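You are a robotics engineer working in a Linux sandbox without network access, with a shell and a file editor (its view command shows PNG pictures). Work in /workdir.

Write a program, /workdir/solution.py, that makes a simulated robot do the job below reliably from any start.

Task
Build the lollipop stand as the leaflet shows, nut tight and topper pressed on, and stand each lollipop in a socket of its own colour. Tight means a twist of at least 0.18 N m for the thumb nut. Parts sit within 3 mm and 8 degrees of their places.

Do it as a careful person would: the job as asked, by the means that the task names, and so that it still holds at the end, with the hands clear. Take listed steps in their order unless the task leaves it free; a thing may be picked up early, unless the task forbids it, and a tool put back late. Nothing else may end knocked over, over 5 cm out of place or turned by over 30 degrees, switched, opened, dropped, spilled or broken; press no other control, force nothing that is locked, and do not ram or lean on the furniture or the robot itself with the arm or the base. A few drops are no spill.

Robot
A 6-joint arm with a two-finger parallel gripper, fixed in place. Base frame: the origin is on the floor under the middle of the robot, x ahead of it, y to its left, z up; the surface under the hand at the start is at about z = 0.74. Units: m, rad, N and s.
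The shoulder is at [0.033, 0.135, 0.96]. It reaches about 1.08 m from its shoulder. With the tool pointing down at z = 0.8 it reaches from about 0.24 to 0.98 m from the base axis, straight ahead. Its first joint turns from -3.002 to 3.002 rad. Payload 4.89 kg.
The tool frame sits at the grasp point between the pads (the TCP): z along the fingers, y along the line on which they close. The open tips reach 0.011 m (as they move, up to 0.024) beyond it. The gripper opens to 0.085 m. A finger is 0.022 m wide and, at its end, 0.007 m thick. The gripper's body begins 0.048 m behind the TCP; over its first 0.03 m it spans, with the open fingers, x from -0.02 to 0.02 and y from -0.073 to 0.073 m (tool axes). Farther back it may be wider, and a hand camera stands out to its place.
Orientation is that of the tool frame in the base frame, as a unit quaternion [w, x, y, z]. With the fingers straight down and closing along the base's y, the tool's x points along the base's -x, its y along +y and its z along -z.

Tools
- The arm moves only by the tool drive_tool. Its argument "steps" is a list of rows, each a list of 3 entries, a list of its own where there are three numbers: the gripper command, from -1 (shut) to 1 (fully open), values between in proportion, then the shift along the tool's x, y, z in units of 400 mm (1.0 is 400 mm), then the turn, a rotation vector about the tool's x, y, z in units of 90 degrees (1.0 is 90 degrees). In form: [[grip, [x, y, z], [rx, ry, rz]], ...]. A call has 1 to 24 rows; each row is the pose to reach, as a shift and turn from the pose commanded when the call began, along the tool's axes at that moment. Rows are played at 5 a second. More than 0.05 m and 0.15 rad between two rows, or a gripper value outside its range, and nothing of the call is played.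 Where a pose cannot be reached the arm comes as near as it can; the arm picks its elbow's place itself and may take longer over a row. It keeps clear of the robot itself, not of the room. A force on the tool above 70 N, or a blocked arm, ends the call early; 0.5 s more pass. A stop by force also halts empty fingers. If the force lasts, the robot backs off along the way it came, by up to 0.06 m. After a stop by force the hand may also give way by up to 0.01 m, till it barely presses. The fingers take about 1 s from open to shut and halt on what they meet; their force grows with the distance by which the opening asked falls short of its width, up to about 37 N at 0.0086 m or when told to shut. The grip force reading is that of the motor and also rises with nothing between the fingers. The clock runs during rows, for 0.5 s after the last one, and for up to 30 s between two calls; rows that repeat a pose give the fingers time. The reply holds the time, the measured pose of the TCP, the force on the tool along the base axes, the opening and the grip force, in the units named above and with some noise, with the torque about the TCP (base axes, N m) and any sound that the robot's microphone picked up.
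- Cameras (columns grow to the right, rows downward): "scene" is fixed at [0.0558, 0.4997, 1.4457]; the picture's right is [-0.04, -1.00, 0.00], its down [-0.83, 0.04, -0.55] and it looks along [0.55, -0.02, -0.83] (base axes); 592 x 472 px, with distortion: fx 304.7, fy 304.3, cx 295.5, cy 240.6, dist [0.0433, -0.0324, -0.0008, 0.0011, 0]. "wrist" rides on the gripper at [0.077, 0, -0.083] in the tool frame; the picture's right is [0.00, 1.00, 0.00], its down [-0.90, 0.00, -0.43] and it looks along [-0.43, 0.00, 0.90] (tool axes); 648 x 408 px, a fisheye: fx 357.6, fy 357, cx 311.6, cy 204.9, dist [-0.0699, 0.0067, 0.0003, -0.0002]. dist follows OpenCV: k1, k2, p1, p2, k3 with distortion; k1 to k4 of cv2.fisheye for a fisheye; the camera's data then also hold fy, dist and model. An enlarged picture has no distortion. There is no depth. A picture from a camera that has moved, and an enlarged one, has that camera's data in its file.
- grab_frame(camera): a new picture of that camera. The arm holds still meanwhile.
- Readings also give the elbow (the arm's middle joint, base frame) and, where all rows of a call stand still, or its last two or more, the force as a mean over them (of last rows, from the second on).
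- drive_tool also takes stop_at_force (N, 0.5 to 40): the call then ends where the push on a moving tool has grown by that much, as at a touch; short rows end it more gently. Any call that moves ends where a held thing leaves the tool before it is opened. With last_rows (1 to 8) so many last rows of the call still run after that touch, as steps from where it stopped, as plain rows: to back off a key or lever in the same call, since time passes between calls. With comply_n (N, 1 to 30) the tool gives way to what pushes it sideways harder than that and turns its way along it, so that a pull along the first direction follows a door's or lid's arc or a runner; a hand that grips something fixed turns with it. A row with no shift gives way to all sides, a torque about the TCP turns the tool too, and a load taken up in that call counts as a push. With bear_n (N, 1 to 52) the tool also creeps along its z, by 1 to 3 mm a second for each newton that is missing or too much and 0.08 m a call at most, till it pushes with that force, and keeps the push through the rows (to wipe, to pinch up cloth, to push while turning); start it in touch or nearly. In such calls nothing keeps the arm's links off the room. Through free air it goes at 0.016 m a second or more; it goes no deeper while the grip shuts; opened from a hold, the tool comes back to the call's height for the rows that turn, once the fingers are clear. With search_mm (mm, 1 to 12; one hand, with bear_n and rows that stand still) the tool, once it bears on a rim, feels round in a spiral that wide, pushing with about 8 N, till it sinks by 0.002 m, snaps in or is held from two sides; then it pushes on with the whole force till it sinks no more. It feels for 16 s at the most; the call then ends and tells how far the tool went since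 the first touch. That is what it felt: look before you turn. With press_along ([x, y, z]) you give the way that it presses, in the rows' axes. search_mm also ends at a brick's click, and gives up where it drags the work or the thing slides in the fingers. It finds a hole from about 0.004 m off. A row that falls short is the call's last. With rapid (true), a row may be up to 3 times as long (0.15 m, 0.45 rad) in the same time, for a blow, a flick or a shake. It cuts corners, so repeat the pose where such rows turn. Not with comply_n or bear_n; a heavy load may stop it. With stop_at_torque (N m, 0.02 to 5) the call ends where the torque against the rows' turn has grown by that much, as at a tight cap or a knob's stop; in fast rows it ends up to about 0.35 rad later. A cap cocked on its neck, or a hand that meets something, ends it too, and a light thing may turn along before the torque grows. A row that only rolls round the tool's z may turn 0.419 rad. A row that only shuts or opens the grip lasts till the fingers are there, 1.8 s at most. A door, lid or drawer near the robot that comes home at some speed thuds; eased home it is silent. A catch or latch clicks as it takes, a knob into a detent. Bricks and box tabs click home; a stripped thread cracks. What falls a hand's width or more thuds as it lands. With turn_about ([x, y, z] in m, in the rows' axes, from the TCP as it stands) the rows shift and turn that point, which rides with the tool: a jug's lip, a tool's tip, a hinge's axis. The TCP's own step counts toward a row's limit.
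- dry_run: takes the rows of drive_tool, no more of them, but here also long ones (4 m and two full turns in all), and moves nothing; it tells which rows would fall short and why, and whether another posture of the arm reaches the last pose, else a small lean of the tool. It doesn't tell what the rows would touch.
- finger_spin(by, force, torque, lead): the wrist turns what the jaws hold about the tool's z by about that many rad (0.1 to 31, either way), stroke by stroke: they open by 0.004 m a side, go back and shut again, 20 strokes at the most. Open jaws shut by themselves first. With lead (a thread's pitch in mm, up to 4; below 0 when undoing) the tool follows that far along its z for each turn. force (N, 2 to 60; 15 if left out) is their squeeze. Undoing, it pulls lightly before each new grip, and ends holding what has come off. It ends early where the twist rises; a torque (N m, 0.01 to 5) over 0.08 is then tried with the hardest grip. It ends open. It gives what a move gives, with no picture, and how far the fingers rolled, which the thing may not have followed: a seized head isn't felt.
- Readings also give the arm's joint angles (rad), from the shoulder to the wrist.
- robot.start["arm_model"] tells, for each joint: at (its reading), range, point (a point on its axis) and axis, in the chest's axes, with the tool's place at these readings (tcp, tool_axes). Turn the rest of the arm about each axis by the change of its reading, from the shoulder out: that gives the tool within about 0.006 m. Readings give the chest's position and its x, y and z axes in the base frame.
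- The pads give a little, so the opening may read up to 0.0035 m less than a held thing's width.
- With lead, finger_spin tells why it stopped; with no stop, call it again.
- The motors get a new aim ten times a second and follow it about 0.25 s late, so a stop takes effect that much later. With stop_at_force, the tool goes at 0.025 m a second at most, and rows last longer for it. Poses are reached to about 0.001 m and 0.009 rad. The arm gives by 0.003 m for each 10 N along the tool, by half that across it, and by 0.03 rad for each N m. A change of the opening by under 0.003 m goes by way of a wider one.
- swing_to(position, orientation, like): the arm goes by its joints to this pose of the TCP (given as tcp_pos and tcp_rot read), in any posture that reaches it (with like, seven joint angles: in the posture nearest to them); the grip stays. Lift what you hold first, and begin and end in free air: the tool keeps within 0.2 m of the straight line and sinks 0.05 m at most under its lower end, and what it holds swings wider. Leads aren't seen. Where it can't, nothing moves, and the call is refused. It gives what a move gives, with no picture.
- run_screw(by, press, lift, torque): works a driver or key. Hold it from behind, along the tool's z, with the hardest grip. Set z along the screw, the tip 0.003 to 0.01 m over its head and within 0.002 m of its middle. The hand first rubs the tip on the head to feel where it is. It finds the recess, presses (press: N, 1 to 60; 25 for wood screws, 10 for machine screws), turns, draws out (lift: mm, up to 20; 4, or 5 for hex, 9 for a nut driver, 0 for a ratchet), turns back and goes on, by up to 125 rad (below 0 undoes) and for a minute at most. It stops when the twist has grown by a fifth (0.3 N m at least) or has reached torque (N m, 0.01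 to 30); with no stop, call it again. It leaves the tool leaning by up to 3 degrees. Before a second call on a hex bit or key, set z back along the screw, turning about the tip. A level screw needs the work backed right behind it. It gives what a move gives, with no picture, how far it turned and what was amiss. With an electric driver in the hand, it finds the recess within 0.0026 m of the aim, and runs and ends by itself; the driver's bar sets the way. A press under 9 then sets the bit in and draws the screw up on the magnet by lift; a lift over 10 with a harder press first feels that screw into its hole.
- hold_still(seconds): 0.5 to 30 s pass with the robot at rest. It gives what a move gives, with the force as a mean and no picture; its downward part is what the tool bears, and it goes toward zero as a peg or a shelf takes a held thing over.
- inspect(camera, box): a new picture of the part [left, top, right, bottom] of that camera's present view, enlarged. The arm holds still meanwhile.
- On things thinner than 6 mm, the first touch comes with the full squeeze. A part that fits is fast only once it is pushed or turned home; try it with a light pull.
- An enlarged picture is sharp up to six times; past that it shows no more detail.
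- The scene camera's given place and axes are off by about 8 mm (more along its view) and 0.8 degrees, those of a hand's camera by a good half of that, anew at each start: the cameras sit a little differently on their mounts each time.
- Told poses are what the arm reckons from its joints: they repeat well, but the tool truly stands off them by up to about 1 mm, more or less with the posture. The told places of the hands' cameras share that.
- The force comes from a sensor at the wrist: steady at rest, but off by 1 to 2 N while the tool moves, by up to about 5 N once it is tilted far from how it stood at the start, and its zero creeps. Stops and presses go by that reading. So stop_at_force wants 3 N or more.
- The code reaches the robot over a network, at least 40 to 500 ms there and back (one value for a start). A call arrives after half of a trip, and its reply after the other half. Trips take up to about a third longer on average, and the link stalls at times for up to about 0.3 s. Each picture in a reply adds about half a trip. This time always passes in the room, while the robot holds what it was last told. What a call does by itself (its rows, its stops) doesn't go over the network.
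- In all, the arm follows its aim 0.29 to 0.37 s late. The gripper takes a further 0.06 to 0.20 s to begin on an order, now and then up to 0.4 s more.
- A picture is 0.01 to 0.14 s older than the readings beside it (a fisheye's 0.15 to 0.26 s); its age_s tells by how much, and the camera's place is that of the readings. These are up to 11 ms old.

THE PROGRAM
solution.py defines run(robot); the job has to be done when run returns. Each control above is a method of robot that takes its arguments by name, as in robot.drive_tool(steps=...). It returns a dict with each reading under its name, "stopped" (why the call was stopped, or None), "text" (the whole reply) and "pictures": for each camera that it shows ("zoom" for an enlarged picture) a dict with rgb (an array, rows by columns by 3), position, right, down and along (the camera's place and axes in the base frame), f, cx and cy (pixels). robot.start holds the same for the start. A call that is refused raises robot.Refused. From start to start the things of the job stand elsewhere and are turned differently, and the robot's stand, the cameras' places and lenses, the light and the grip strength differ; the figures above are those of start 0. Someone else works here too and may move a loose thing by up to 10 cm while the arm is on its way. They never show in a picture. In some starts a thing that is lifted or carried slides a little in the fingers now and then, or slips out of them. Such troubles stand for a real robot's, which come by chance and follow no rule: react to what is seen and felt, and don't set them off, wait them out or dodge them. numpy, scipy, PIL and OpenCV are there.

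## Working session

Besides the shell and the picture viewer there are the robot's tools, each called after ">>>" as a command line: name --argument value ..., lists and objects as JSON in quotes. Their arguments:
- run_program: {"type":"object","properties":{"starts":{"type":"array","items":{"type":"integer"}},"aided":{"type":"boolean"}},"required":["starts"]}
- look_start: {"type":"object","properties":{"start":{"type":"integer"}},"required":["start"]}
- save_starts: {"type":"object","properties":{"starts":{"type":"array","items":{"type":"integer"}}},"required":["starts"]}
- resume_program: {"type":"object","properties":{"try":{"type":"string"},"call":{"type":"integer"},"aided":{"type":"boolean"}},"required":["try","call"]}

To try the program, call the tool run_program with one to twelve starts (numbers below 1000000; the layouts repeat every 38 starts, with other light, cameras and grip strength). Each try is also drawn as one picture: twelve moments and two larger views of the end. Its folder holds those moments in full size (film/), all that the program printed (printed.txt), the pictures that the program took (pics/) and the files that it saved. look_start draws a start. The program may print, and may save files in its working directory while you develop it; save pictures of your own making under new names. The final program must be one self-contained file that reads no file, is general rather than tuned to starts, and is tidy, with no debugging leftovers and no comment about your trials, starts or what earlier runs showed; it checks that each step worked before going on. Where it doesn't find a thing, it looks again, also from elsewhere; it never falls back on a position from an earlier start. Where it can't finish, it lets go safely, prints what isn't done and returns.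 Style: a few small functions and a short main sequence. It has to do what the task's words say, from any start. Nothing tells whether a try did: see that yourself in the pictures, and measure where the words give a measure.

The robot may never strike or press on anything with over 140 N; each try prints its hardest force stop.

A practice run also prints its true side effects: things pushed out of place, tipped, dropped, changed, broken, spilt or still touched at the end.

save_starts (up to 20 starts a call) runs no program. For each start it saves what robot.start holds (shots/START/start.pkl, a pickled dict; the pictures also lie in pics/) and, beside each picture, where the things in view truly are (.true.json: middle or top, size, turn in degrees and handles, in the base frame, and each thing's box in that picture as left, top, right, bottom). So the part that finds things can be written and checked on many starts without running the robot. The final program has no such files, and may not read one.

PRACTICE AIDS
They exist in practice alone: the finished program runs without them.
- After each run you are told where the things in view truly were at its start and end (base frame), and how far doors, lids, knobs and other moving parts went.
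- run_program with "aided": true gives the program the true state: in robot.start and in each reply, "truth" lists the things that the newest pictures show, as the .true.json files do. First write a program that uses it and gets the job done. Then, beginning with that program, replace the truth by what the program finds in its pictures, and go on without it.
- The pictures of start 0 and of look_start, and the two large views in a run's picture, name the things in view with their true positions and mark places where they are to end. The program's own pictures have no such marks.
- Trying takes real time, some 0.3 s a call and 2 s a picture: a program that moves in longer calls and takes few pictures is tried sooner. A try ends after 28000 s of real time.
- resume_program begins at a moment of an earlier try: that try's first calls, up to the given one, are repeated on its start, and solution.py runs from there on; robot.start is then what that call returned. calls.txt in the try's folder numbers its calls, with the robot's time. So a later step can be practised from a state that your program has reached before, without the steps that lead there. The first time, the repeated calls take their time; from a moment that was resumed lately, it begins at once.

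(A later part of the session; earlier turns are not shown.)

```bash
cd /workdir; cat dev/src/20_vision.py dev/src/30_detect.py
```

```text
# ---------------------------------------------------------------- pictures and model fitting

TABLE_RGB = np.array([75.0, 98.0, 122.0], np.float32)
HUES = {  # hue and its tolerance (degrees), least saturation
    "table": (-123, 30, 0.055), "wood": (58, 9, 0.11), "pink": (3, 12, 0.11), "red": (25, 10, 0.22),
    "orange": (43, 8, 0.2), "yellow": (79, 12, 0.15), "green": (155, 35, 0.1), "purple": (-58, 24, 0.1)}


def white_balance(pictures):
    """Gains that give the table's blue its usual colour."""
    rgb = np.float32([cv2.blur(picture["rgb"], (3, 3))[::4, ::4] for picture in pictures]).reshape(-1, 3)
    blueness = (rgb[:, 2] - rgb[:, 0]) / (rgb.sum(1) + 1)
    return TABLE_RGB / np.median(rgb[(blueness > min(0.06, np.percentile(blueness, 90))) & (rgb.sum(1) > 100)], 0)


class View:
    """A picture with its camera's pose, corrected by `fix`; `blind` marks what is hidden."""

    def __init__(self, picture, balance, fix=np.eye(4)):
        self.rgb = picture["rgb"].astype(np.float32) * balance
        axes = np.column_stack([picture[name] for name in ("right", "down", "along")])
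        self.camera, self.f = frame(picture["position"], turn(rotvec_of(axes))) @ fix, picture["f"]
        self.middle = np.array([picture["cx"], picture["cy"]])
        self.blind = np.zeros(self.rgb.shape[:2], np.uint8)
        smooth = cv2.GaussianBlur(self.rgb, (0, 0), 0.8)
        light = smooth.mean(2)
        r, g, b = np.moveaxis(smooth / (3 * light[..., None] + 6), 2, 0)
        saturation, hue = cv2.cartToPolar(r - g, (r + g) / 2 - b, angleInDegrees=True)
        masks = {name: (abs((hue - mean + 180) % 360 - 180) < spread) & (saturation > least)
                 for name, (mean, spread, least) in HUES.items()}
        table = masks["table"]
        self.level = np.median(light[table]) if table.mean() > 0.03 else 0.5 * np.percentile(light, 90)
        plain = (saturation < 0.1) & ~table
        masks["white"] = plain & (light > 0.9 * self.level)
        masks["grey"] = plain & (light > 0.55 * self.level)
        masks["black"] = light < np.where(plain, 0.62, 0.42) * self.level
        masks["dark"] = plain | masks["black"]  # even where it glares
        masks["metal"] = ~table & ~masks["pink"]
        self.masks = masks

    def behind(self, solids):
        """The same view with what these convex solids cover left out."""
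        view = copy(self)
        view.blind = self.blind.copy()
        for points in solids:
            pixels = self.project(points.reshape(-1, 3)).clip(-9000, 9000)
            cv2.fillConvexPoly(view.blind, cv2.convexHull(pixels.round().astype(np.int32)), 1)
        return view

    def moved(self, fix):
        view = copy(self)
        view.camera = self.camera @ fix
        return view

    def depth(self, points):
        return (points - place_of(self.camera)) @ axis_of(self.camera)

    def project(self, points):
        local = (points - place_of(self.camera)) @ self.camera[:3, :3]
        return self.f * local[..., :2] / np.maximum(local[..., 2:], 0.01) + self.middle

    def lift(self, pixels, height):
        """The points at this height that the pixels show."""
        flat = (np.asarray(pixels) - self.middle) / self.f
        rays = np.concatenate([flat, np.ones_like(flat[..., :1])], -1) @ self.camera[:3, :3].T
        eye = place_of(self.camera)
        return eye + rays * (height - eye[2]) / np.minimum(rays[..., 2:], -0.05)

    def scale(self, point):
        """Pixels for a metre at this point."""
        return self.f / max(self.depth(point), 0.01)

    def shows(self, points):
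        return sample(1 - self.blind, self.project(points)) > 0.99

    def looks_down_on(self, point):
        return angle_between(place_of(self.camera) - point, UP) < 1.15


def sample(image, pixels):
    """The image's values at these pixels; zero outside it."""
    flat = np.asarray(pixels, np.float32).reshape(-1, 2)
    grid = np.pad(flat, ((0, -len(flat) % 256 or 256), (0, 0))).reshape(-1, 256, 2)
    values = cv2.remap(np.asarray(image, np.float32), grid, None, cv2.INTER_LINEAR)
    return values.reshape(-1, *image.shape[2:])[:len(flat)].reshape(np.shape(pixels)[:-1] + image.shape[2:])


def silhouette(view, pose, piece):
    """The corners of a convex piece's outline: in the piece's frame, and in the picture."""
    pixels = view.project(apply(pose, piece.points))
    corners = cv2.convexHull(pixels.astype(np.float32), returnPoints=False).ravel()
    return piece.points[corners], pixels[corners]


def sides(polygon):
    """Outward normals and lengths of a convex polygon's sides."""
    steps = np.roll(polygon, -1, 0) - polygon
    return unit(steps[:, ::-1] * [1, -1]), np.linalg.norm(steps, axis=1)


def outline(view, pose, shape):
    """For each coloured piece: visible points of its outline, with their normals in the picture."""
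    hulls = [silhouette(view, pose, piece) for piece in shape]
    covers = []
    for corners, polygon in hulls:
        nearness = 1 / np.maximum(view.depth(apply(pose, corners)), 0.01)
        plane = np.linalg.lstsq(np.c_[polygon, np.ones(len(polygon))], nearness, rcond=None)[0]
        normals = sides(polygon)[0]
        covers.append((normals, (normals * polygon).sum(1), plane, polygon.min(0) - 2, polygon.max(0) + 2))
    for piece, (corners, polygon), own in zip(shape, hulls, covers):
        if piece.colour is None or len(polygon) < 3:
            continue
        normals, lengths = sides(polygon)
        ends = np.cumsum(lengths)
        count = int(np.clip(ends[-1] / 4, 12, 120))
        marks = (np.arange(count) + 0.5) * ends[-1] / count
        side = np.searchsorted(ends, marks)
        share = ((ends[side] - marks) / lengths[side])[:, None]
        points = share * corners[side] + (1 - share) * corners[(side + 1) % len(corners)]
        world = apply(pose, points)
        pixels, depth = view.project(world), view.depth(world)
        seen = sample(1 - view.blind, pixels + 3 * normals[side]) * sample(1 - view.blind, pixels) > 0.99
        for other, (walls, limits, plane, low, high) in zip(shape, covers):
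            if other is not piece and (low < own[4]).all() and (high > own[3]).all():
                outside = (pixels @ walls.T - limits).max(1)
                behind = (pixels @ plane[:2] + plane[2]) * (depth - 0.0005) > 1
                seen &= outside > 0.05 if other.colour == piece.colour else (outside > 1.5) | ~behind
        if seen.any():
            yield piece.colour, points[seen], pixels[seen], normals[side][seen]


def find_edges(view, colour, pixels, normals, reach):
    """How far along each normal the colour ends, and whether a clear edge lies there."""
    offsets = np.arange(-reach - 4, reach + 4.1, 0.5)
    lines = pixels[:, None] + offsets[:, None] * normals[:, None]
    rgb = sample(view.rgb, lines)
    change = np.zeros(lines.shape[:2])
    change[:, 2:-2] = np.linalg.norm(rgb[:, 4:] - rgb[:, :-4], axis=2) / view.level
    if colour == "hole":
        light = np.log(rgb.mean(2) + 8)
        gate = np.clip(3 * (np.roll(light, -4, 1) - np.roll(light, 4, 1)), 0, 1)
    else:
        too_dark = (rgb.mean(2) < 0.35 * view.level) & (colour in LOLLIPOPS)
        share = cv2.blur(np.maximum(sample(view.masks[colour], lines), too_dark), (5, 1))
        gate = np.roll(share, 5, 1) * (1 - 0.6 * np.roll(share, -5, 1))
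    score = np.sqrt(change) * (gate + 0.03) * (1 - 0.4 * (offsets / (reach + 4)) ** 2)
    rows = np.arange(len(pixels))[:, None]
    best = score[:, 8:-8].argmax(1)[:, None] + 8
    near = best + np.arange(-3, 4)
    around = near[rows, change[rows, near].argmax(1)[:, None]] + np.arange(-3, 4)
    weights = np.maximum(change[rows, around] - 0.6 * change[rows, around].max(1, keepdims=True), 0) + 1e-9
    clear = (gate[rows, best] > 0.3) & (change[rows, best] > 0.1)
    return (weights * offsets[around]).sum(1) / weights.sum(1), clear[:, 0]


Edges = namedtuple("Edges", "view points normals marks clear")


def match_edges(view, pose, shape, reach):
    """Pair the model's outline with the picture's edges, up to `reach` metres from it."""
    pixels_off = int(np.clip(reach * view.scale(place_of(pose)), 2, 45))
    parts = [(np.zeros((0, 3)), np.zeros((0, 2)), np.zeros(0), np.zeros(0, bool))]
    for colour, points, pixels, normals in outline(view, pose, shape):
        offsets, clear = find_edges(view, colour, pixels, normals, pixels_off)
        parts.append((points, normals, (pixels * normals).sum(1) + offsets, clear))
    return Edges(view, *map(np.concatenate, zip(*parts)))


def misses(edges, pose):
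    return (edges.view.project(apply(pose, edges.points)) * edges.normals).sum(1) - edges.marks


def fit(shape, pose, views, play, reach, pivot=None):
    """Fit a shape to the pictures. `play` is the expected error of the pose: three shifts and three turns
    along its own axes or those of a pivot. Returns the pose with the share of outline that matched."""
    start = pose if pivot is None else pivot
    back, state, play = inv(start) @ pose, np.zeros(6), np.asarray(play, float)
    for stage in np.geomspace(reach, 0.001, 4):
        matches = [match_edges(view, pose, shape, stage) for view in views]
        clear = np.concatenate([edges.clear for edges in matches])
        soft = np.concatenate([np.full(len(edges.clear), max(0.6, 0.3 * stage * edges.view.scale(place_of(pose))))
                               for edges in matches])

        def errors(six):
            moved = start @ twist(six * play) @ back
            return np.concatenate([misses(edges, moved) for edges in matches])

        for _ in range(5):
            error = errors(state)
            slope = np.stack([(errors(state + 1e-3 * step) - error) / 1e-3 for step in np.eye(6)], 1)
            weight = 0.3 * clear / (1 + (error / soft) ** 2) ** (1 if stage == reach else 2)
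            weighted = slope.T * weight
            state -= np.linalg.solve(weighted @ slope + np.eye(6), weighted @ error + state)
        pose = start @ twist(state * play) @ back
    return pose, float((clear & (abs(errors(state)) < 2 * soft)).sum() / max(len(clear), 25))


# ---------------------------------------------------------------- finding things in pictures

FLAT = (0.01, 0.01, 0.0003, 0.001, 0.001, 0.2)
RESTING = (0.006, 0.006, 0.001, 0.01, 0.01, 0.15)
PROPPED = (0.006, 0.006, 0.006, 0.08, 0.08, 0.15)
LEANING = (0.006, 0.006, 0.005, 0.25, 0.25, 0.15)
LYING = (0.003, 0.006, 0.006, 0.15, 0.06, 1e-6)
ON_POST = (0.001, 0.001, 0.001, 0.01, 0.01, 0.05)
IN_SOCKET = (0.001, 0.001, 0.001, 0.05, 0.05, 0.05)


def ground_grid(views, height, step):
    """Points at this height, all over what the views show."""
    rims = []
    for view in views:
        corners = view.lift(np.array(list(product(*[(0, size) for size in view.blind.shape[::-1]]))), height)
        rims.append(np.clip(corners, place_of(view.camera) - 240 * step, place_of(view.camera) + 240 * step))
    low, high = np.min(rims, (0, 1)), np.max(rims, (0, 1))
    x, y = np.meshgrid(np.arange(low[0], high[0] + step, step), np.arange(low[1], high[1] + step, step))
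    return np.stack([x, y, np.full_like(x, height)], -1)


def colour_at(view, colour, points):
    return sample(view.masks[colour] * (1 - view.blind), view.project(points))


def round_patches(view, kind, height):
    """The most likely middles of round patches of a kind's colour and size."""
    grid = ground_grid([view], height, kind.radius / 5)
    rings = np.hypot(*np.mgrid[-8:9, -8:9])
    inner, outer = rings < 4.6, (rings > 5.9) & (rings < 8.1)
    kernel = inner / inner.sum() - 0.8 * outer / outer.sum()
    score = cv2.GaussianBlur(cv2.filter2D(colour_at(view, kind.colour, grid), -1, kernel), (3, 3), 0.6)
    peaks = (score > 0.3) & (score == cv2.dilate(score, np.ones((9, 9))))
    return grid[peaks][np.argsort(-score[peaks])[:kind.count + 4]]


def colour_match(view, poses, shape):
    """For each pose: the share of points inside the pieces that show the piece's colour."""
    shares = []
    weights = np.clip(1.4 * (np.arange(24) * 0.755 % 1) - 0.2, 0, 1)[:, None]
    for piece in shape:
        if piece.colour in view.masks:
            picked = (np.arange(24) * 0.57 % 1 * len(piece.points)).astype(int)
            inside = weights * piece.points[picked] + (1 - weights) * piece.points[::-1][picked]
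            inside = 0.92 * inside + 0.08 * piece.points.mean(0)
            shares.append(colour_at(view, piece.colour, apply(poses, inside)).mean(-1))
    return np.mean(shares, 0)


def on_its_side(tilt):
    return np.sin(tilt) > 0.8


def resting_poses(kind, spot, tilt):
    """Poses of a part whose middle is at or near this spot; a lying part's x points down."""
    yaws = np.radians(np.arange(0, 360, 4) if on_its_side(tilt) else np.arange(0, 180, 5) if kind.keyed else [0])
    axes = turn(yaws[:, None] * UP) @ turn([0, tilt, 0])
    steps = np.arange(-6, 7) * {LONG_SLEEVE: 0.004, NUT_ON_EDGE: 0.001}.get(kind, 0)
    offsets = np.unique(list(product(steps, steps, [0])), axis=0)
    offsets = offsets[np.argsort(apart(offsets, 0))]
    return (frame(spot + offsets[:, None], axes) @ frame(-kind.middle * UP)).reshape(-1, 4, 4)


def as_seen(kind, tilt):
    """How a part looks at this tilt: a socket hides most of a stick; a nut on edge shows its boss, not its hole."""
    if kind.is_lollipop and tilt < 0.4:
        return replace(kind, shape=kind.shape[:-1])
    return NUT_ON_EDGE if kind is NUT and on_its_side(tilt) else kind


def refit(thing, views, reach, floor):
    """The thing as these views show it, starting from where it was thought to be. If it seems sunk
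    into the floor, it lies higher up along the line of sight."""
    kind, tilt = thing.kind, tilt_of(thing.pose)
    shape = as_seen(kind, tilt).shape
    if on_its_side(tilt):
        plays = [LYING]
    elif kind.keyed:
        plays = [RESTING, PROPPED]
    else:
        plays = [LEANING] if np.sin(tilt) > 0.1 or kind.has_ball else [RESTING, LEANING]
    best = Thing(kind, thing.pose, -1)
    for play in plays:
        if best.score < 0.85:
            pose, score = fit(shape, thing.pose, views, play, reach, frame(thing.middle, thing.pose[:3, :3]))
            if score > best.score + 0.1:
                best = Thing(kind, pose, score)
    sunk = floor.rise(best.middle[None], 0) + min(kind.rests, key=lambda rest: abs(rest[0] - tilt))[1]
    ray = place_of(views[0].camera) - best.middle
    return Thing(kind, shifted(best.pose, max(sunk, 0) * ray / ray[2]), best.score)


def guesses_in(view, kind, level):
    """Rough poses for each place where the view seems to show this kind of part, resting at this level."""
    for tilt, height in kind.rests:
        looks = as_seen(kind, tilt)
        for spot in round_patches(view, looks, level + height):
            poses = resting_poses(looks, spot, tilt)
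            match = colour_match(view, poses, looks.shape)
            if match.max() > 0.3 and view.shows(spot):
                yield poses[match.argmax()]
                if looks is NUT_ON_EDGE:
                    yield Thing(kind, poses[match.argmax()]).reversed.pose


def guesses_in_rack(view, kind, rack):
    for _, mouth in RACK.sockets * kind.is_lollipop:
        pose = rack.pose @ frame(mouth - SOCKET_DEPTH * UP)
        if colour_match(view, pose, kind.shape[:2]) > 0.55:
            yield pose


def overlap(a, b):
    """Whether two things would fill the same space."""
    cores = [thing.middle + np.linspace(-1, 1, 5)[:, None] * axis_of(thing.pose)
             * max(0, thing.kind.length - thing.kind.middle - thing.kind.radius) for thing in (a, b)]
    return np.linalg.norm(cores[0][:, None] - cores[1], axis=2).min() < max(a.kind.radius, b.kind.radius) + 0.006


def likeliest(things, counts):
    """The best of these sightings: one to a place, and no more of a kind than its count."""
    kept = []
    for thing in sorted(things, key=lambda thing: -thing.score):
        if not any(overlap(thing, other) for other in kept) \
                and sum(other.kind is thing.kind for other in kept) < counts[thing.kind]:
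            kept.append(thing)
    return kept


def find_rectangle(views, colour, size, yaws, grid, allowed=1):
    """The pose of the rectangle on this grid that is best filled with a colour and ringed by the table."""
    step = grid[0, 1, 0] - grid[0, 0, 0]
    inside, table = (np.max([colour_at(view, name, grid) for view in views], 0) for name in (colour, "table"))
    half = int(np.hypot(*size) / 2 / step) + 5
    cells = step * np.stack(np.meshgrid(*2 * [np.arange(-half, half + 1)], [0]), -1)[:, :, 0]
    found = []
    for yaw in yaws:
        beyond = (abs(cells @ turn(yaw * UP))[..., :2] - np.divide(size, 2)).max(-1)
        inner, outer = beyond < 0, (beyond > 0) & (beyond < 3 * step)
        score = allowed * (cv2.filter2D(inside, -1, inner / inner.sum()) + cv2.filter2D(table, -1, outer / outer.sum()))
        found.append((score.max(), yaw, grid.reshape(-1, 3)[score.argmax()]))
    score, yaw, spot = max(found, key=lambda entry: entry[0])
    if score < 1:
        raise Trouble("the rack, the tray or the leaflet is not in sight")
    return frame(spot * [1, 1, 0] + TABLE * UP, turn(yaw * UP))


def best_fit(shape, poses, views, play, reach):
    return max((fit(shape, pose, views, play, reach) for pose in poses), key=lambda entry: entry[1])


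def find_fixtures(views):
    """The rack, the tray, the leaflet that stands behind the rack, and the wall behind that."""
    grid, yaws = ground_grid(views, TABLE + 0.008, 0.006), np.radians(np.arange(0, 180, 3))
    board = find_rectangle(views, "wood", (0.218, 0.159), yaws, grid)
    rack = Thing(RACK, *best_fit(RACK.shape, spun(board, [0, np.pi]), views, FLAT, 0.008))
    views = [view.behind(solids_of([rack])) for view in views]
    board = find_rectangle(views, "wood", (0.274, 0.051), yaws, grid)
    tray = Thing(TRAY, *fit(TRAY.shape, board, views, FLAT, 0.008))
    front = rack.pose if place_of(rack.pose) @ rack.pose[:3, 1] > 0 else spun(rack.pose, np.pi)
    behind_rack = (abs(apply(inv(front), grid)[..., :2] - [0, 0.25]) < [0.4, 0.2]).all(-1)
    yaws = bearing(front[:3, 0]) + np.radians(np.arange(-20, 21, 2))
    edge = find_rectangle(views, "white", (0.436, 0.04), yaws, grid, behind_rack) @ frame([0, -0.02, 0])
    leaflet = Thing(LEAFLET, *fit(LEAFLET.shape, edge, views, FLAT, 0.03))
    return [rack, tray, leaflet, Thing(WALL, frame(place_of(leaflet.pose), front[:3, :3]))]


def bare_places(views):
    """Points with nothing but table around them, well away from its edges."""
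    grid = ground_grid(views, TABLE, 0.01)
    table = np.max([colour_at(view, "table", grid) for view in views], 0)
    inland = cv2.erode(cv2.dilate(table, np.ones((19, 19))), np.ones((39, 39)), borderValue=0)
    return grid[::3, ::3][(cv2.erode(table, np.ones((7, 7))) * inland)[::3, ::3] > 0.5]


def find_foot(view):
    """The pose of the foot's disc, or None."""
    fits = [fit([DISC], frame(spot - FOOT.middle * UP), [view], (0.02, 0.02, 0.005, 1e-6, 1e-6, 1e-6), 0.015)
            for spot in round_patches(view, FOOT, TABLE + FOOT.middle)]
    return next((pose for pose, score in fits if score > 0.5), None)


def find_fingertips(views, guess):
    """The pixel of the shut fingers' edge: their outline is the one thing that is never table."""
    solid = np.uint8(np.mean([view.masks["table"] for view in views], 0) < 0.1)
    labels = cv2.connectedComponents(cv2.morphologyEx(solid, cv2.MORPH_OPEN, np.ones((9, 9))))[1]
    fingers = labels == labels[int(guess[1]) + 60, int(guess[0])]
    top = np.argmax(fingers.sum(1) > 20)
    tips = np.array([np.flatnonzero(fingers[top + 10]).mean(), top])
    if np.linalg.norm(tips - guess) > 60:
        raise Trouble("the fingertips are not in sight")
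    return tips


def calibrate(views, tips, tips_pixel):
    """The error of the camera's given pose, and the foot's pose, from views of the foot. `tips` holds
    the place of the fingertips for each view."""
    discs = [find_foot(view) for view in views]
    if any(disc is None for disc in discs):
        raise Trouble("the foot is not in sight")
    matches = [match_edges(view, disc, [DISC], 0.002) for view, disc in zip(views, discs)]
    play = np.array([0.005] * 3 + [0.01] * 3 + [0.02, 0.02, 0.001])
    middle = np.mean([place_of(disc) for disc in discs], 0) * [1, 1, 0] + TABLE * UP

    def errors(state):
        fix, foot = twist((state * play)[:6]), frame(middle + (state * play)[6:])
        rims = [misses(edges._replace(view=edges.view.moved(fix)), foot)[edges.clear] for edges in matches]
        seen = np.mean([view.moved(fix).project(point) for view, point in zip(views, tips)], 0)
        return np.concatenate([*rims, np.tile(seen - tips_pixel, 30), state])

    state = least_squares(errors, np.zeros(9), loss="soft_l1", f_scale=0.7).x
    if np.percentile(abs(errors(state)), 85) > 1.2:
        raise Trouble("the pictures of the foot disagree")
    return twist((state * play)[:6]), frame(middle + (state * play)[6:])


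def stick_end(view, pose, expected):
    """The pixel at which a lollipop's stick ends: its grey and both of its edges run up to there.
    Where it hardly stands out from what is behind it, the end nearest to the expected one wins."""
    spine = along(pose, np.arange(0.05, -0.035, -0.0004)[:, None])
    pixels, scale = view.project(spine), view.f / view.depth(spine)
    across = unit(pixels[-1] - pixels[0])[::-1] * [1, -1] * scale[:, None]
    lines = pixels + np.multiply.outer([0, 0.0013, -0.0013, 0.0027, -0.0027, 0.0041, -0.0041], across)
    core, inner, outer, beyond = np.split(cv2.blur(sample(view.rgb, lines), (3, 1)), [1, 3, 5])

    def contrast(step):
        return np.minimum(np.linalg.norm(step, axis=-1) / (0.25 * view.level), 1)

    tint = core[0] / (core[0].sum(1, keepdims=True) + 6)
    foreign = np.linalg.norm(tint - np.median(tint[:40], 0), axis=1) > 0.05
    edged = np.minimum(contrast(outer - inner), contrast(2 * outer - inner - beyond)).mean(0)
    ended = contrast(np.roll(core[0], 2, 0) - np.roll(core[0], -2, 0))
    strayed = np.minimum(np.linalg.norm(pixels - view.project(expected), axis=1) / scale / 0.004, 1)
    return pixels[(np.cumsum(np.where(foreign, -2, edged - 0.45)) + 3 * ended - 4 * strayed).argmax()]


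def fit_held(thing, tool, view):
    """A held part as the view shows it; it may have slid, or turned between the pads."""
    kind, ball = thing.kind, thing.kind.has_ball

    def pivot(pose):
        x = unit(np.cross(tool[:3, 1], axis_of(pose)))
        return frame(along(pose, kind.grip), np.column_stack([x, np.cross(axis_of(pose), x), axis_of(pose)]))

    def swung(pose, angles):
        return pivot(pose) @ frame(np.zeros(3), turn(np.outer(angles, [0, 1, 0]))) @ inv(pivot(pose)) @ pose

    snug = (0.001, 0.0007, 0.0015, 0.06 if ball else 0.01, 0.1 if ball else 0.02, 0.05 if kind.keyed else 1e-6)
    loose = (0.006, 0.001, 0.006, 0.2 if ball else 0.02, 0.2, 0.1 if kind.keyed else 1e-6)
    best, score = fit(kind.shape, thing.pose, [view], snug, 0.006, pivot(thing.pose))
    for guess in swung(thing.pose, [0, 0.2, -0.2, 0.45, -0.45, 0.8, -0.8]):
        if score < 0.72:
            other = fit(kind.shape, guess, [view], loose, 0.012, pivot(guess))
            best, score = other if other[1] > score + 0.15 else (best, score)
    if kind.is_lollipop and axis_of(best) @ axis_of(tool) < -0.4:
        guesses = swung(best, np.linspace(-0.6, 0.6, 241))
        end = stick_end(view, best, place_of(thing.pose))
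        off = np.linalg.norm(view.project(place_of(guesses)) - end, axis=1) / view.scale(place_of(best))
        guess = guesses[np.hypot(off / 0.0005, angle_between(axis_of(guesses), axis_of(thing.pose)) / 0.1).argmin()]
        best, score = fit(kind.shape, guess, [view], snug, 0.0015, pivot(guess))
    return Thing(kind, best, score)
```

```bash
cd /workdir; cat dev/src/40_plan.py dev/src/50_arm.py
```

```text
# ---------------------------------------------------------------- keeping clear

BACK_OFF, MAX_REACH = 0.025, 0.808


class Relief:
    """How high things stand over each point of the table. Whatever is above it can come straight down."""

    CELL, CORNER, SIZE = 0.002, np.array([-0.8, -1.4]), 1400

    def __init__(self, solids, ground=TABLE):
        self.solids, self.ground, self.maps = sorted(solids, key=lambda points: points[:, 2].max()), ground, {}

    def widened(self, margin):
        if margin not in self.maps:
            heights = self.maps[margin] = np.full((self.SIZE, self.SIZE), self.ground, np.float32)
            for points in self.solids:
                rim = cv2.convexHull(np.int32(16 * (points[:, :2] - self.CORNER) / self.CELL))
                top = max(points[:, 2].max(), self.ground)
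                cv2.fillConvexPoly(heights, rim, top, shift=4)
                cv2.polylines(heights, [rim], True, top, int(2 * margin / self.CELL), shift=4)
        return self.maps[margin]

    def rise(self, points, margin):
        """How far each set of points has to rise to clear what stands within this margin of it."""
        cells = np.int32((points[..., :2] - self.CORNER) / self.CELL + 0.5).clip(0, self.SIZE - 1)
        return (self.widened(margin)[cells[..., 1], cells[..., 0]] - points[..., 2]).max(-1)


ALOFT = Relief([], TABLE + 0.265)  # over everything that belongs on the table


def skin(solids, spacing):
    """Points all over the faces of these lofts."""
    points = []
    for corners in solids:
        counts = [int(np.linalg.norm(np.diff(corners, axis=axis), axis=-1).max() / spacing) + 2 for axis in range(3)]
        grid = np.einsum("ai,bj,ck,ijkd->abcd", *[np.linspace([1, 0], [0, 1], count) for count in counts], corners)
        outside = np.ones(counts, bool)
        outside[1:-1, 1:-1, 1:-1] = False
        points.append(grid[outside])
    return np.concatenate(points)


@lru_cache(None)
def finger_points(width, gap):
    """Where the fingers pass between this opening and this grip."""
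    return skin(finger_solids(gap) + finger_solids(width)[:2] + finger_solids(width)[4:6], 0.007)


def part_points(kind):
    rims = np.concatenate([piece.points[::3] for piece in kind.shape])
    return np.concatenate([rims * scale for scale in (1, 0.75, 0.5, 0.25)])


BODY_POINTS = skin(BODY_SOLIDS + CAMERA_SOLIDS, 0.014)
BODY_POINTS = np.concatenate([BODY_POINTS, BODY_POINTS - BACK_OFF * UP])
HAND_POINTS = np.concatenate([BODY_POINTS, finger_points(0, FULL_GAP)])


def line(poses, step=0.04):
    """Rows along these poses, at most a step and 0.13 rad apart."""
    poses = np.asarray(poses)
    turns = rotvec_of(np.swapaxes(poses[:-1, :3, :3], 1, 2) @ poses[1:, :3, :3])
    shifts = np.diff(place_of(poses), axis=0)
    efforts = np.maximum(np.linalg.norm(shifts, axis=1) / step, np.linalg.norm(turns, axis=1) / 0.13) + 1e-9
    ends = np.cumsum(efforts)
    marks = np.linspace(0, ends[-1], int(ends[-1]) + 2)[1:]
    leg = np.searchsorted(ends, marks).clip(0, len(ends) - 1)
    share = (1 - (ends[leg] - marks) / efforts[leg])[:, None]
    return list(frame(place_of(poses[leg]) + share * shifts[leg], poses[leg, :3, :3] @ turn(share * turns[leg])))


def within_reach(tools):
    """These poses, drawn toward the shoulder where they are too far and away from it where too near."""
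    for _ in range(5):
        arm = posture(tools)
        outward = np.maximum(-arm.room, 0) - np.maximum(arm.reach - MAX_REACH - 0.003, 0)
        tools = shifted(tools, outward[..., None] * unit((place_of(tools) - SHOULDER) * [1, 1, 0]))
    return tools


def made_safe(tools, relief, points):
    """These poses, raised until the arm and these points of the tool are well clear."""
    rise = np.maximum(relief.rise(apply(tools, points), 0.016) + 0.02, relief.rise(posture(tools).links, 0.07) + 0.07)
    return shifted(tools, np.maximum(rise, 0)[..., None] * UP)


def crossing(start, end, relief, points):
    """Rows that take the tool straight up, over whatever is in the way, and straight down."""
    ends = np.array([start, end])
    rolls, offsets = posture(ends).roll, place_of(ends) - SHOULDER
    size = max(apart(*offsets) / 0.015, abs(rolls[1] - rolls[0]) / 0.1, angle_between(*axis_of(ends)) / 0.06)
    blend = np.linspace([1, 0], [0, 1], int(size) + 2)
    level = blend @ offsets * [1, 1, 0]
    level = unit(level) * np.maximum(apart(level, 0), blend @ np.minimum(apart(offsets, 0), 0.45))[:, None]
    tools = tool_pose(SHOULDER + level + blend @ offsets * UP, unit(blend @ axis_of(ends)), blend @ rolls)
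    for _ in range(2):
        heights = maximum_filter1d(made_safe(tools, relief, points)[:, 2, 3], 5)
        tools[:, 2, 3] = np.minimum(np.maximum.accumulate(heights), np.maximum.accumulate(heights[::-1])[::-1])
        tools = within_reach(tools)
    up, down = (within_reach(shifted(low, np.linspace(0, high[2, 3] - low[2, 3], 8)[1:, None] * UP))
                for low, high in ((start, tools[0]), (end, tools[-1])))
    return line([start, *up, tools[0]]) + line(tools) + line([tools[-1], *down[::-1], end])


# ---------------------------------------------------------------- choosing how to hold a part

LEANS, SPINS = np.radians(np.arange(-10, 131, 10)), np.radians(np.arange(0, 360, 10))
OPENINGS = ((0.018, 0.005, 0), (0.014, 0.002, 0.7), (0.007, 0.002, 2))  # beyond the part's width, margin, cost
SKEWS = [(np.pi, 1.1, 3, 2)] + [(side * skew, 0.8, most, cost) for side in (-1, 1)  # turn, range of leans, cost
                                for skew, most, cost in ((0.55, 3, 2), (0.8, 1.3, 5))]
HALT_COST = 6

Grip = namedtuple("Grip", "cost tool gap kind")


@dataclass(eq=False)
class Spot:
    """Where a part may be put: a pose on a host, or on the table without one."""
    seat: np.ndarray
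    host: Thing = None
    depth: float = 0  # how far the part slides on to its seat
    onward: float = 0  # the cost of taking it on from there

    @property
    def pose(self):
        return self.host.pose @ self.seat if self.host else self.seat


@lru_cache(None)
def holds(kind):
    """Tool poses in a part's frame, for each lean from its axis and each spin about it, with what each
    lean costs. A ball's stem should be in the camera's sight; to be laid down it may also be gripped askew."""
    axes = turn(np.outer(np.pi - LEANS, [0, 1, 0]))
    pad = 0.0013 + PAD_HALF * (abs(np.cos(LEANS)) + abs(np.sin(LEANS)))
    heights = np.where(LEANS < 1.6, np.maximum(kind.grip, pad), np.minimum(kind.grip, kind.length - pad))
    middles = np.outer(heights, UP) + [kind.aside, 0, 0]
    leaning = frame(middles - (tip_reach(kind.width) - PAD_HALF) * axes[:, :, 2], axes)
    by_stick = kind.width < 0.01
    costs = np.where(by_stick & (LEANS < 1.1), np.inf, 8 * kind.has_ball * np.maximum(0.4 - LEANS, 0))
    ways = [(leaning, costs)]
    for skew, least, most, cost in SKEWS[:1 if by_stick else None] * kind.has_ball:
        chosen = leaning[(least < LEANS) & (LEANS < most)]
        ways.append((spun(chosen, skew), np.full(len(chosen), cost)))
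    leaning, costs = map(np.concatenate, zip(*ways))
    return spun(np.eye(4), SPINS) @ leaning[:, None], costs[:, None]


def judge(relief, kind, tools):
    """For each tool pose: its cost (endless where it won't do), the pose raised as far as the
    fingers need, and the opening to use there."""
    arm, tilt, skew = posture(tools), np.pi - tilt_of(tools), abs(tools[..., 2, 1])
    raised = posture(shifted(tools, 0.06 * UP))
    reach, room = np.maximum(arm.reach, raised.reach), np.minimum(arm.room, raised.room)
    strain = ((tilt / 0.7) ** 2 + (skew / 0.2) ** 2 + 0.1 * abs(arm.roll) + (np.maximum(reach - 0.76, 0) / 0.04) ** 2
              + (np.maximum(0.06 - room, 0) / 0.04) ** 2)
    good = (tilt < 1.02) & (skew < 0.38) & (reach < MAX_REACH) & (room > 0) & (abs(arm.roll) < 3)
    for margin, cost in ((0.07, 3), (0.06, 4), (0.05, np.inf)):
        strain[good] += np.where(relief.rise(arm.links[good], margin) > -margin, cost, 0)
    good[good] = relief.rise(apply(tools[good], BODY_POINTS), 0.008) < -0.006
    most_rise = 0.0085 if kind.has_ball else min(0.006, 0.35 * kind.length)
    costs, rises = np.full((2, len(OPENINGS)) + good.shape, np.inf)
    for level, (extra, margin, cost) in enumerate(OPENINGS):
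        fingers = apply(tools[good], finger_points(kind.width, kind.width + extra))
        rises[level][good] = rise = np.maximum(relief.rise(fingers, margin) + 0.0012, 0)
        costs[level][good] = np.where(rise < most_rise, strain[good] + cost + rise / 0.003, np.inf)
    best = costs.argmin(0)
    rise = np.minimum(np.take_along_axis(rises, best[None], 0)[0], 1)
    return Grip(costs.min(0), shifted(tools, rise[..., None] * UP), kind.width + np.array(OPENINGS)[best, 0], kind)


def effort(tools, present):
    """The cost of getting to these tool poses."""
    rolled = abs(posture(tools).roll - posture(present).roll)
    tilted = angle_between(axis_of(tools), axis_of(present))
    return 0.3 * rolled + 0.6 * tilted + 2 * apart(place_of(tools), place_of(present)) + (rolled + tilted > 0.1)


def cheapest(grips, extra):
    total = grips.cost + extra
    best = np.unravel_index(total.argmin(), total.shape)
    return Grip(total[best], grips.tool[best], grips.gap[best], grips.kind)


def cost_of_spot(relief, kind, spot):
    """The cost of putting a part there, for each hold that it may come in."""
    cost = judge(relief, kind, spot.pose @ holds(kind)[0]).cost
    if kind.keyed and spot.host:
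        return np.minimum(cost, np.roll(cost, len(SPINS) // 2, 1))
    return cost.min(1, keepdims=True) + 0 * SPINS


def pick_options(thing, obstacles):
    """Every grip on a thing where it is. A ring that lies on its side may be stood on either end."""
    kind, ends = thing.kind, [thing]
    if kind.keyed:
        obstacles = obstacles + [piece.points for piece in thing.pieces if piece.colour not in (None, "hole")]
    if kind.reversible and on_its_side(tilt_of(thing.pose)):
        ends.append(thing.reversed)
    grips = judge(Relief(obstacles), kind, np.array([end.pose for end in ends])[:, None, None] @ holds(kind)[0])
    return grips._replace(cost=grips.cost + holds(kind)[1])


def plan_route(scene, thing, obstacles, goals, present):
    """The best grip on a thing, and the spots to take it to: the goals and, where it has to change
    its hold on the way, halts. Without goals, any halt will do."""
    kind, relief, picks = thing.kind, Relief(obstacles), pick_options(thing, obstacles)
    onward = reduce(np.minimum, [cost_of_spot(relief, kind, goal) for goal in goals], np.inf)
    direct = cheapest(picks, onward).cost <= picks.cost.min() + HALT_COST + 2
    later = relief if goals else Relief(obstacles + solids_of(scene.stand_before(kind)))
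    halts = [] if direct else scene.halts(kind, later)
    costs = [cost_of_spot(later, kind, halt) for halt in halts]
    for _ in range(3):
        for halt, cost in zip(halts, costs):
            halt.onward = HALT_COST + (cost + holds(kind)[1] + (onward if goals else 0)).min()
            onward = np.minimum(onward, cost + halt.onward)
    failures = sum(close_to(picks.tool, tool) for tool in scene.failed_grips)
    return cheapest(picks, onward + effort(picks.tool, present) + 20 * failures), goals + halts


def plan_pick(scene, thing, goals, present):
    """The best route for a thing. One that is hemmed in is first lifted out by its stick or with the pads' edge."""
    obstacles = solids_of(scene.things(but=thing))
    plans = [plan_route(scene, thing, obstacles, goals, present)]
    for kind in OTHER_GRIPS.get(thing.kind, []) if plans[0][0].cost > 30 else []:
        onward = min([cost_of_spot(Relief(obstacles), thing.kind, goal).min() for goal in goals], default=0)
        grip, halts = plan_route(scene, Thing(kind, thing.pose), obstacles, [], present)
        plans.append((grip._replace(cost=grip.cost + 20 + onward), halts))
    return min(plans, key=lambda plan: plan[0].cost)


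def plan_press(scene, thing, way):
    """The best pose from which shut fingers can draw a thing this way: on its middle, or else its stick or edge."""
    if thing.kind.is_lollipop:
        spots = along(thing.pose, np.array([[thing.kind.middle], [0.03], [0.008]]))
    else:
        spots = thing.middle + np.outer([0, 0.4, 0.8], thing.kind.radius * unit(way))
    tops = spots + np.outer(Relief(solids_of([thing])).rise(spots[:, None], 0.002), UP)
    relief, tools = Relief(solids_of(scene.things(but=thing))), frame(tops)[:, None, None] @ holds(FINGERTIPS)[0]
    onward = judge(relief, FINGERTIPS, shifted(tools, way)).cost + 3 * np.arange(3)[:, None, None]
    return cheapest(judge(relief, FINGERTIPS, tools), onward)


def plan_put(scene, kind, hold, spots, present):
    """The best of these spots for a part that has this pose in the hand, and the grip that leaves it there."""
    relief, options = Relief(solids_of(scene.things())), [(Grip(np.inf, None, None, kind), None)]
    for spot in spots:
        tools = spun(spot.pose, np.array([0, np.pi]) if kind.keyed and spot.host else SPINS) @ inv(hold)
        options.append((cheapest(judge(relief, kind, tools), spot.onward + effort(tools, present)), spot))
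    return min(options, key=lambda option: option[0].cost)


# ---------------------------------------------------------------- the robot

WIDE, NEAR, AHEAD = [106, 0, 518, 230], [150, 70, 474, 270], [250, 0, 374, 100]  # parts of the wrist camera's view
SHUT_TIPS = np.array([0.011, 0, 0.0195])


class Arm:
    """The robot with its last readings, the pose last asked of it, and its camera's corrections."""

    def __init__(self, robot):
        self.robot, self.sounds = robot, ""
        self.read(robot.start)
        self.aim, self.readings, self.gap = self.pose, 1, FULL_GAP
        self.fix, self.balance = np.eye(4), None
        self.held = None  # a thing with its pose in the tool's frame

    def read(self, reply):
        if "tcp_pos" in reply:
            self.pose = frame(reply["tcp_pos"], Rotation.from_quat(np.roll(reply["tcp_rot"], -1)).as_matrix())
            self.width, self.torque = reply["width"], reply["wrist_torque"][2]
            self.sounds += reply.get("text", "").partition("heard:")[2].partition("\n")[0]
        return reply

    def call(self, control, **arguments):
        try:
            return self.read(getattr(self.robot, control)(**arguments))
        except self.robot.Refused as refusal:
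            raise Trouble(str(refusal)) from refusal

    def track(self, aim):
        """Rows count from the pose last asked, which is never told: average it from the readings."""
        error = inv(aim) @ self.pose
        six = np.concatenate([place_of(error), rotvec_of(error[:3, :3])])
        lost = np.linalg.norm(six[:3]) > 0.003 or np.linalg.norm(six[3:]) > 0.03
        self.readings = 1 if lost else min(self.readings + 1, 5)
        self.aim = aim @ twist(six / self.readings)

    def drive(self, poses, **options):
        """Play rows. Returns why they were stopped, or None."""
        for first in range(0, len(poses), 20):
            chunk = np.array(line([self.aim, poses[first]])[:-1][:4] + list(poses[first:first + 20]))
            rows = [[2 * float(self.gap) / FULL_GAP - 1, (place_of(row) / 0.4).tolist(),
                     (rotvec_of(row[:3, :3]) / (np.pi / 2)).tolist()] for row in inv(self.aim) @ chunk]
            stopped = self.call("drive_tool", steps=rows, **options)["stopped"]
            self.track(self.pose if stopped else chunk[-1])
            self.check_hold()
            if stopped:
                self.readings = 0
                return stopped
        return None

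    def check_hold(self):
        """If the held part is gone, open the fingers at once: they may have shut on something else."""
        if self.held and self.width < max(self.held.kind.width / 2, self.held.kind.width - 0.009):
            kind, self.held = self.held.kind, None
            self.set_gap(kind.width + 0.007)
            raise Trouble(f"the {kind.name} slipped out of the fingers")

    def move(self, rows):
        """Play rows that lead through free air."""
        stopped = self.drive(rows + rows[-1:])
        if stopped or np.linalg.norm(place_of(self.pose) - place_of(rows[-1])) > 0.01:
            raise Trouble(stopped or "the arm fell short")

    def slide(self, *poses):
        """Go straight from pose to pose."""
        self.move([row for leg in zip((self.aim,) + poses, poses) for row in line(leg)])

    @property
    def points(self):
        """Points all over the hand and what it holds."""
        held = [apply(self.held.pose, part_points(self.held.kind))] if self.held else []
        return np.concatenate([HAND_POINTS] + held)

    def travel(self, goal, relief):
        self.move(crossing(self.aim, goal, relief, self.points))

    def set_gap(self, gap):
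        self.gap = gap
        self.drive(2 * [self.aim])

    def snap(self, box=WIDE):
        return self.call("inspect", camera="wrist", box=box)["pictures"]["zoom"]

    def look(self, box=WIDE):
        return View(self.snap(box), self.balance, self.fix).behind(hand_solids(self.pose, self.width))


def lookout(target, height, roll=0.0, lean=0.0, angle=0.2):
    """A tool pose at this height from which the camera sees a point at this angle from the fingers'
    direction. The fingers lean away from the robot by `lean`."""
    z = np.sin(lean) * heading(bearing(target - SHOULDER)) - np.cos(lean) * UP
    tool = tool_pose(target * [1, 1, 0] + height * UP, z, np.float64(roll))
    for _ in range(3):
        eye, ray = apply(tool, EYE)[0], tool[:3, :3] @ [-np.sin(angle), 0, np.cos(angle)]
        tool = tool_pose(place_of(tool) + target - (eye + ray * (target[2] - eye[2]) / ray[2]), z, np.float64(roll))
    return within_reach(tool)


def survey_poses(foot, turned=0.0):
    """Tool poses whose pictures cover the table round the foot."""
    middle = bearing(foot - SHOULDER) + 0.13 + turned
    far = min(apart(foot, SHOULDER) + 0.27, 0.83)
    rows = [(far, 1.24, 0.11, angle) for angle in (-0.6, -0.2, 0.2, 0.6)]
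    rows += [(far / 2 + 0.1, 1.15, 0, angle) for angle in (0.6, 0, -0.6)]
    return [lookout(SHOULDER * [1, 1, 0] + radius * heading(middle + angle) + TABLE * UP, height, 3 * turned, lean)
            for radius, height, lean, angle in rows]


def foot_poses(foot):
    """Tool poses that show the foot from five sides."""
    return [lookout(foot, *way) for way in ((1.06, -2.2, 0.25, 0.2), (1.06, -1.1, 0, 0), (1.06, 0, -0.2, 0.25),
                                            (1.14, 1.1, 0, 0.3), (1.06, 2.2, 0.1, -0.05))]
```

```bash
cd /workdir; cat dev/src/55_scene.py
```

```text
# ---------------------------------------------------------------- what is where

SURE = 0.75  # a sighting with a lower score gives way to a better one


class Scene:
    """The fixtures, the stand with all that is on it, and the loose parts."""

    def __init__(self, views, foot):
        self.rack, self.tray, self.leaflet, self.wall = find_fixtures(views)
        self.foot, self.stand, self.loose, self.doubts, self.failed_grips = foot, [foot], [], [], []
        self.bare, self.floor = bare_places(views), Relief([self.rack.pieces[0].points, self.tray.pieces[0].points])
        self.discover(views)

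    def things(self, but=None):
        return [thing for thing in [self.rack, self.tray, self.leaflet, self.wall] + self.stand + self.loose
                if thing is not but]

    @property
    def tiers(self):
        return [thing for thing in self.stand if thing.kind.sockets]

    def tier_under(self, thing):
        """The tier of the stand that a loose thing lies on, or None."""
        return next((tier for tier in self.tiers if apart(thing.middle, tier.middle) < tier.kind.radius
                     and 0 < (thing.middle - tier.middle)[2] < 0.03), None)

    def stand_before(self, kind):
        """The stand as it may be by the time that a part of this kind has its turn."""
        stand = [thing for thing in stacked_on(self.foot.pose) if STACK[thing.kind] < STACK.get(kind, 1)]
        sockets = free_sockets([], stand) if kind.is_lollipop else {}
        return stand + [Thing(lollipop, spot.pose) for lollipop, spots in sockets.items() for spot in spots]

    def loose_parts(self, kind):
        return [thing for thing in self.loose if thing.kind is kind]

    def missing(self, kind):
        """How many parts of a kind are in no place that is known for sure."""
        return kind.count - sum(thing.kind is kind and thing.score > SURE for thing in self.stand + self.loose)

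    def relief(self):
        """For crossing the table: it also clears loose parts that have been moved unseen."""
        return Relief(solids_of(self.things(but=self.wall)), TABLE + 0.07)

    def unhidden(self, view, thing):
        """The view without what may stand in front of a thing."""
        others = solids_of(other for other in self.things(but=self.wall) if other is not thing)
        return view.behind(points for points in others if points[:, 2].max() > thing.middle[2]
                           and 0 < view.depth(points.mean(0)) < view.depth(thing.middle))

    def sightings(self, view, kind, tier=None):
        """The parts of a kind that a view seems to show on the table, or fallen on to a tier: within reach
        and not at too low an angle."""
        if tier:
            poses = [pose for pose in guesses_in(view, BY_THE_HOLE.get(kind, kind), tier.middle[2])
                     if apart(along(pose, kind.middle), tier.middle) < tier.kind.radius + 0.003]
        else:
            poses = [*guesses_in(view, kind, TABLE), *guesses_in_rack(view, kind, self.rack)]
        for pose in poses:
            middle = along(pose, kind.middle)
            if 0.25 < apart(middle, SHOULDER) < 1.15 and view.looks_down_on(middle):
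                thing = refit(Thing(kind, pose), [view], 0.005 + kind.radius / 10, self.floor)
                if thing.score > 0.5:
                    yield thing

    def has_room_for(self, thing):
        """Whether no loose part is in a thing's place. A tier may have fallen on to small ones."""
        return not any(overlap(thing, other) and other.kind.radius > thing.kind.radius / 3 for other in self.loose)

    def discover(self, views, tier=None):
        """Look for the parts whose places are not known for sure, on the table or on a tier."""
        counts = {kind: self.missing(kind) for kind in LOOSE}
        unsure = [thing for thing in self.loose if thing.score <= SURE]
        self.loose = [thing for thing in self.loose if thing.score > SURE]
        known = [points for points in solids_of(self.stand + self.loose + [self.leaflet])
                 if not tier or points[:, 2].max() > tier.middle[2] + 0.004]
        views = [view.behind(known) for view in views]
        found = [thing for view in views for kind in LOOSE if counts[kind] > 0
                 for thing in self.sightings(view, kind, tier) if self.has_room_for(thing)]
        for thing in found:
            thing.score -= 0.12 * self.doubted(thing)
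        for thing in likeliest(unsure + [thing for thing in found if thing.score > 0.3], counts):
            if thing not in unsure and (again := refit(thing, views, 0.006, self.floor)).score > 0.5:
                thing.pose = again.pose
            self.loose.append(thing)

    def observe(self, view):
        """Bring the loose parts up to date with a view."""
        for thing in list(self.loose):
            if view.shows(thing.middle) and (clear := self.unhidden(view, thing)).shows(thing.middle):
                seen = refit(thing, [clear], 0.006, self.floor) if view.depth(thing.middle) < 0.3 else None
                if seen and seen.score > 0.7:
                    thing.pose, thing.score = seen.pose, max(thing.score, seen.score)
                elif is_gone(thing, clear):
                    self.loose.remove(thing)
        self.discover([view])

    def confirm(self, thing, view):
        """Make sure of a thing from close by: it may have been moved, or lie otherwise than it seemed."""
        clear = self.unhidden(view, thing)
        seen = refit(thing, [clear], 0.008, self.floor)
        for other in self.sightings(clear, thing.kind):
            if other.score > seen.score + 0.06 and overlap(other, thing):
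                seen = other
        partly_hidden = seen.in_socket or self.tier_under(seen)
        if seen.score > (0.5 if partly_hidden else max(0.72 - 0.06 * self.doubted(thing), 0.5)):
            thing.pose, thing.score = seen.pose, 1
        else:
            self.loose.remove(thing)
            self.doubts.append(thing)
        self.observe(view)
        if thing not in self.loose:
            raise NotThere(f"the {thing.kind.name} is not where it was")

    def doubted(self, thing):
        return sum(doubt.kind is thing.kind and overlap(thing, doubt) for doubt in self.doubts)

    def shape_among(self, things, pose):
        """The shape of these things in a pose's frame, with all else that may hide them."""
        return [Piece(piece.colour if thing in things else None, apply(inv(pose), piece.points))
                for thing in dict.fromkeys(things + self.stand + self.loose) for piece in thing.pieces]

    def fit_stand(self, views, guess, reach):
        """Move the stand as a whole to where the views show it, if they do."""
        shape = [Piece(None if thing.kind.is_lollipop else piece.colour, apply(inv(self.foot.pose), piece.points))
                 for thing in self.stand for piece in thing.pieces]
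        pose, score = fit(shape, guess, views, (0.005, 0.005, 0.0005, 1e-6, 1e-6, 0.05), reach)
        if score > 0.5:
            change = pose @ inv(self.foot.pose)
            for thing in self.stand:
                thing.pose = change @ thing.pose
        return score > 0.5

    def find_stand(self, views):
        """Find the stand, wherever it has been pushed, and how its tiers are turned."""
        tiers = self.tiers
        for tier in tiers:
            tier.pose = frame(along(self.foot.pose, STACK[tier.kind]), tier.pose[:3, :3])
        if not self.fit_stand(views, self.foot.pose, 0.005):
            shifts = 0.008 * np.array(list(product(range(-15, 16), range(-15, 16), [0])))
            yaws = np.radians(np.arange(-90, 90, 8) if tiers else [0])
            guesses = np.concatenate([shifted(pose, shifts) for pose in spun(self.foot.pose, yaws)])
            shape = self.shape_among(tiers or [self.foot], self.foot.pose)
            match = sum(colour_match(view, guesses, shape) for view in views)
            if not self.fit_stand(views, guesses[match.argmax()], 0.015):
                raise Trouble("the stand is not in sight")
        for tier in tiers:
            self.fit_part(tier, views, 0.008)

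    def fit_part(self, thing, views, reach):
        """Refine the pose of a part of the stand, or of the rack, if the views show it."""
        play = (0.002, 0.002, 0.001, 0.003, 0.003, 0.06)
        pose, score = fit(self.shape_among([thing], thing.pose), thing.pose, views, play, reach)
        if score > 0.45:
            thing.pose = pose
        return score > 0.45

    def fit_host(self, host, view):
        """Refine the pose of what a part is to go on or in."""
        if host is self.foot and self.fit_stand([view], host.pose, 0.005):
            self.fit_part(host, [view], 0.003)
        elif host is self.foot or not self.fit_part(host, [view], 0.005):
            raise Trouble(f"the {host.kind.name} is not where it was")

    def shows(self, thing, views):
        """Whether the views show a part in its place on the stand. A lollipop may lean in its socket."""
        shape = [piece._replace(colour=None) if piece.colour == "grey" else piece
                 for piece in self.shape_among([thing], thing.pose)]
        if thing.kind.is_lollipop:
            return any(fit(shape, thing.pose, [view], IN_SOCKET, 0.007)[1] > 0.33 for view in views)
        return fit(shape, thing.pose, views, ON_POST, 0.004)[1] > 0.45

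    def halts(self, kind, relief):
        """Free spots where a part may be left for a while: upright, in the rack or on the table, or lying."""
        free = self.bare[(relief.rise(self.bare[:, None], max(0.07, kind.radius + 0.02)) < 0.001)
                         & (apart(self.bare, self.foot.middle) > 0.2 + kind.radius)]
        places = []
        for place in free[np.argsort(abs(apart(free, SHOULDER) - 0.55) + 0.3 * apart(free, self.foot.middle))]:
            if len(places) < 3 and all(apart(place, other) > 0.1 for other in places):
                places.append(place)
        spots = [Spot(frame(place)) for place in places] if not kind.is_lollipop else [
            Spot(frame(mouth - SOCKET_DEPTH * UP), self.rack, SOCKET_DEPTH) for _, mouth in RACK.sockets
            if relief.rise(apply(self.rack.pose, mouth), 0.016) < 0.002]
        lying = [rest for rest in kind.rests if on_its_side(rest[0])] + [(np.pi / 2, 0.0255)] * (kind is TOPPER)
        for place, (tilt, height), yaw in product(places, lying, (-1.5, 0, 1.5)):
            axes = turn((bearing(place - SHOULDER) + yaw) * UP) @ turn([0, tilt, 0])
            middle = place + height * UP + 0.02 * axes[:, 2] * [1, 1, 0]
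            spots.append(Spot(frame(middle, axes) @ frame(-kind.middle * UP)))
        return spots


def stacked_on(foot):
    return [Thing(kind, shifted(foot, height * UP)) for kind, height in STACK.items()]


def free_sockets(stand, tiers):
    """For each kind of lollipop, the empty sockets of its colour on these tiers."""
    free = {}
    for tier in tiers:
        for colour, mouth in tier.kind.sockets:
            spot = Spot(frame(mouth - SOCKET_DEPTH * UP), tier, SOCKET_DEPTH)
            if all(apart(place_of(spot.pose), thing.middle) > 0.02 for thing in stand):
                free.setdefault(LOLLIPOPS[colour], []).append(spot)
    return free


def is_gone(thing, view):
    """Whether the view shows bare table or board where a thing should be."""
    ring = apply(thing.pose, 0.75 * thing.kind.radius * heading(np.arange(12) * np.pi / 6) + thing.kind.middle * UP)
    own, table, wood = (colour_at(view, colour, ring).mean() for colour in (thing.kind.colour, "table", "wood"))
    return own < 0.25 and table + wood > 0.6 and view.looks_down_on(thing.middle)


def roughly_find_foot(arm):
    """Where the foot is: from the fixed camera, or else from a sweep with the hand's."""
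    picture = arm.robot.start["pictures"]["scene"]
    for angle in np.array([0, 0.5, -0.5, 1, -1, 1.5, -1.5, 0]) + bearing(place_of(arm.pose)):
        for spot in round_patches(View(picture, white_balance([picture])), FOOT, TABLE + FOOT.middle):
            return spot
        arm.travel(lookout(0.6 * heading(angle) + TABLE * UP, 1.24), ALOFT)
        picture = arm.snap()
    raise Trouble("the foot is not in sight")


def find_post(arm, disc):
    """The foot, turned as its flat post is: from an enlarged picture straight down the post."""
    arm.travel(lookout(along(disc, POST_TOP), 1.03, angle=0), ALOFT)
    guesses, play = spun(disc, np.radians(np.arange(0, 180, 20))), (0.002, 0.002, 0.0003, 1e-6, 1e-6, 0.3)
    return Thing(FOOT, *best_fit(POST_END, guesses, [arm.look(AHEAD)], play, 0.004))


def survey(arm):
    """Look the table over with shut fingers, and measure the camera's own pose on the way."""
    arm.gap = 0
    spot = roughly_find_foot(arm)
    for turned in (0, 0.15, -0.15):
        try:
            pictures, tools = [], []
            for pose in foot_poses(spot) + survey_poses(spot, turned):
                arm.travel(pose, ALOFT)
                pictures.append(arm.snap())
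                tools.append(arm.pose)
            arm.balance = white_balance(pictures)
            views = [View(picture, arm.balance) for picture in pictures]
            tips = [apply(tool, SHUT_TIPS)[0] for tool in tools]
            spot = next((place_of(disc) for disc in map(find_foot, views[::-1]) if disc is not None), spot)
            arm.fix, disc = calibrate(views[:5], tips, find_fingertips(views, views[0].project(tips[0])))
            if (foot := find_post(arm, disc)).score <= SURE:
                raise Trouble("the post is not in sight")
            return Scene([view.moved(arm.fix).behind(hand_solids(tool, 0)) for view, tool in zip(views, tools)], foot)
        except Trouble as trouble:
            failure = trouble
    raise failure
```

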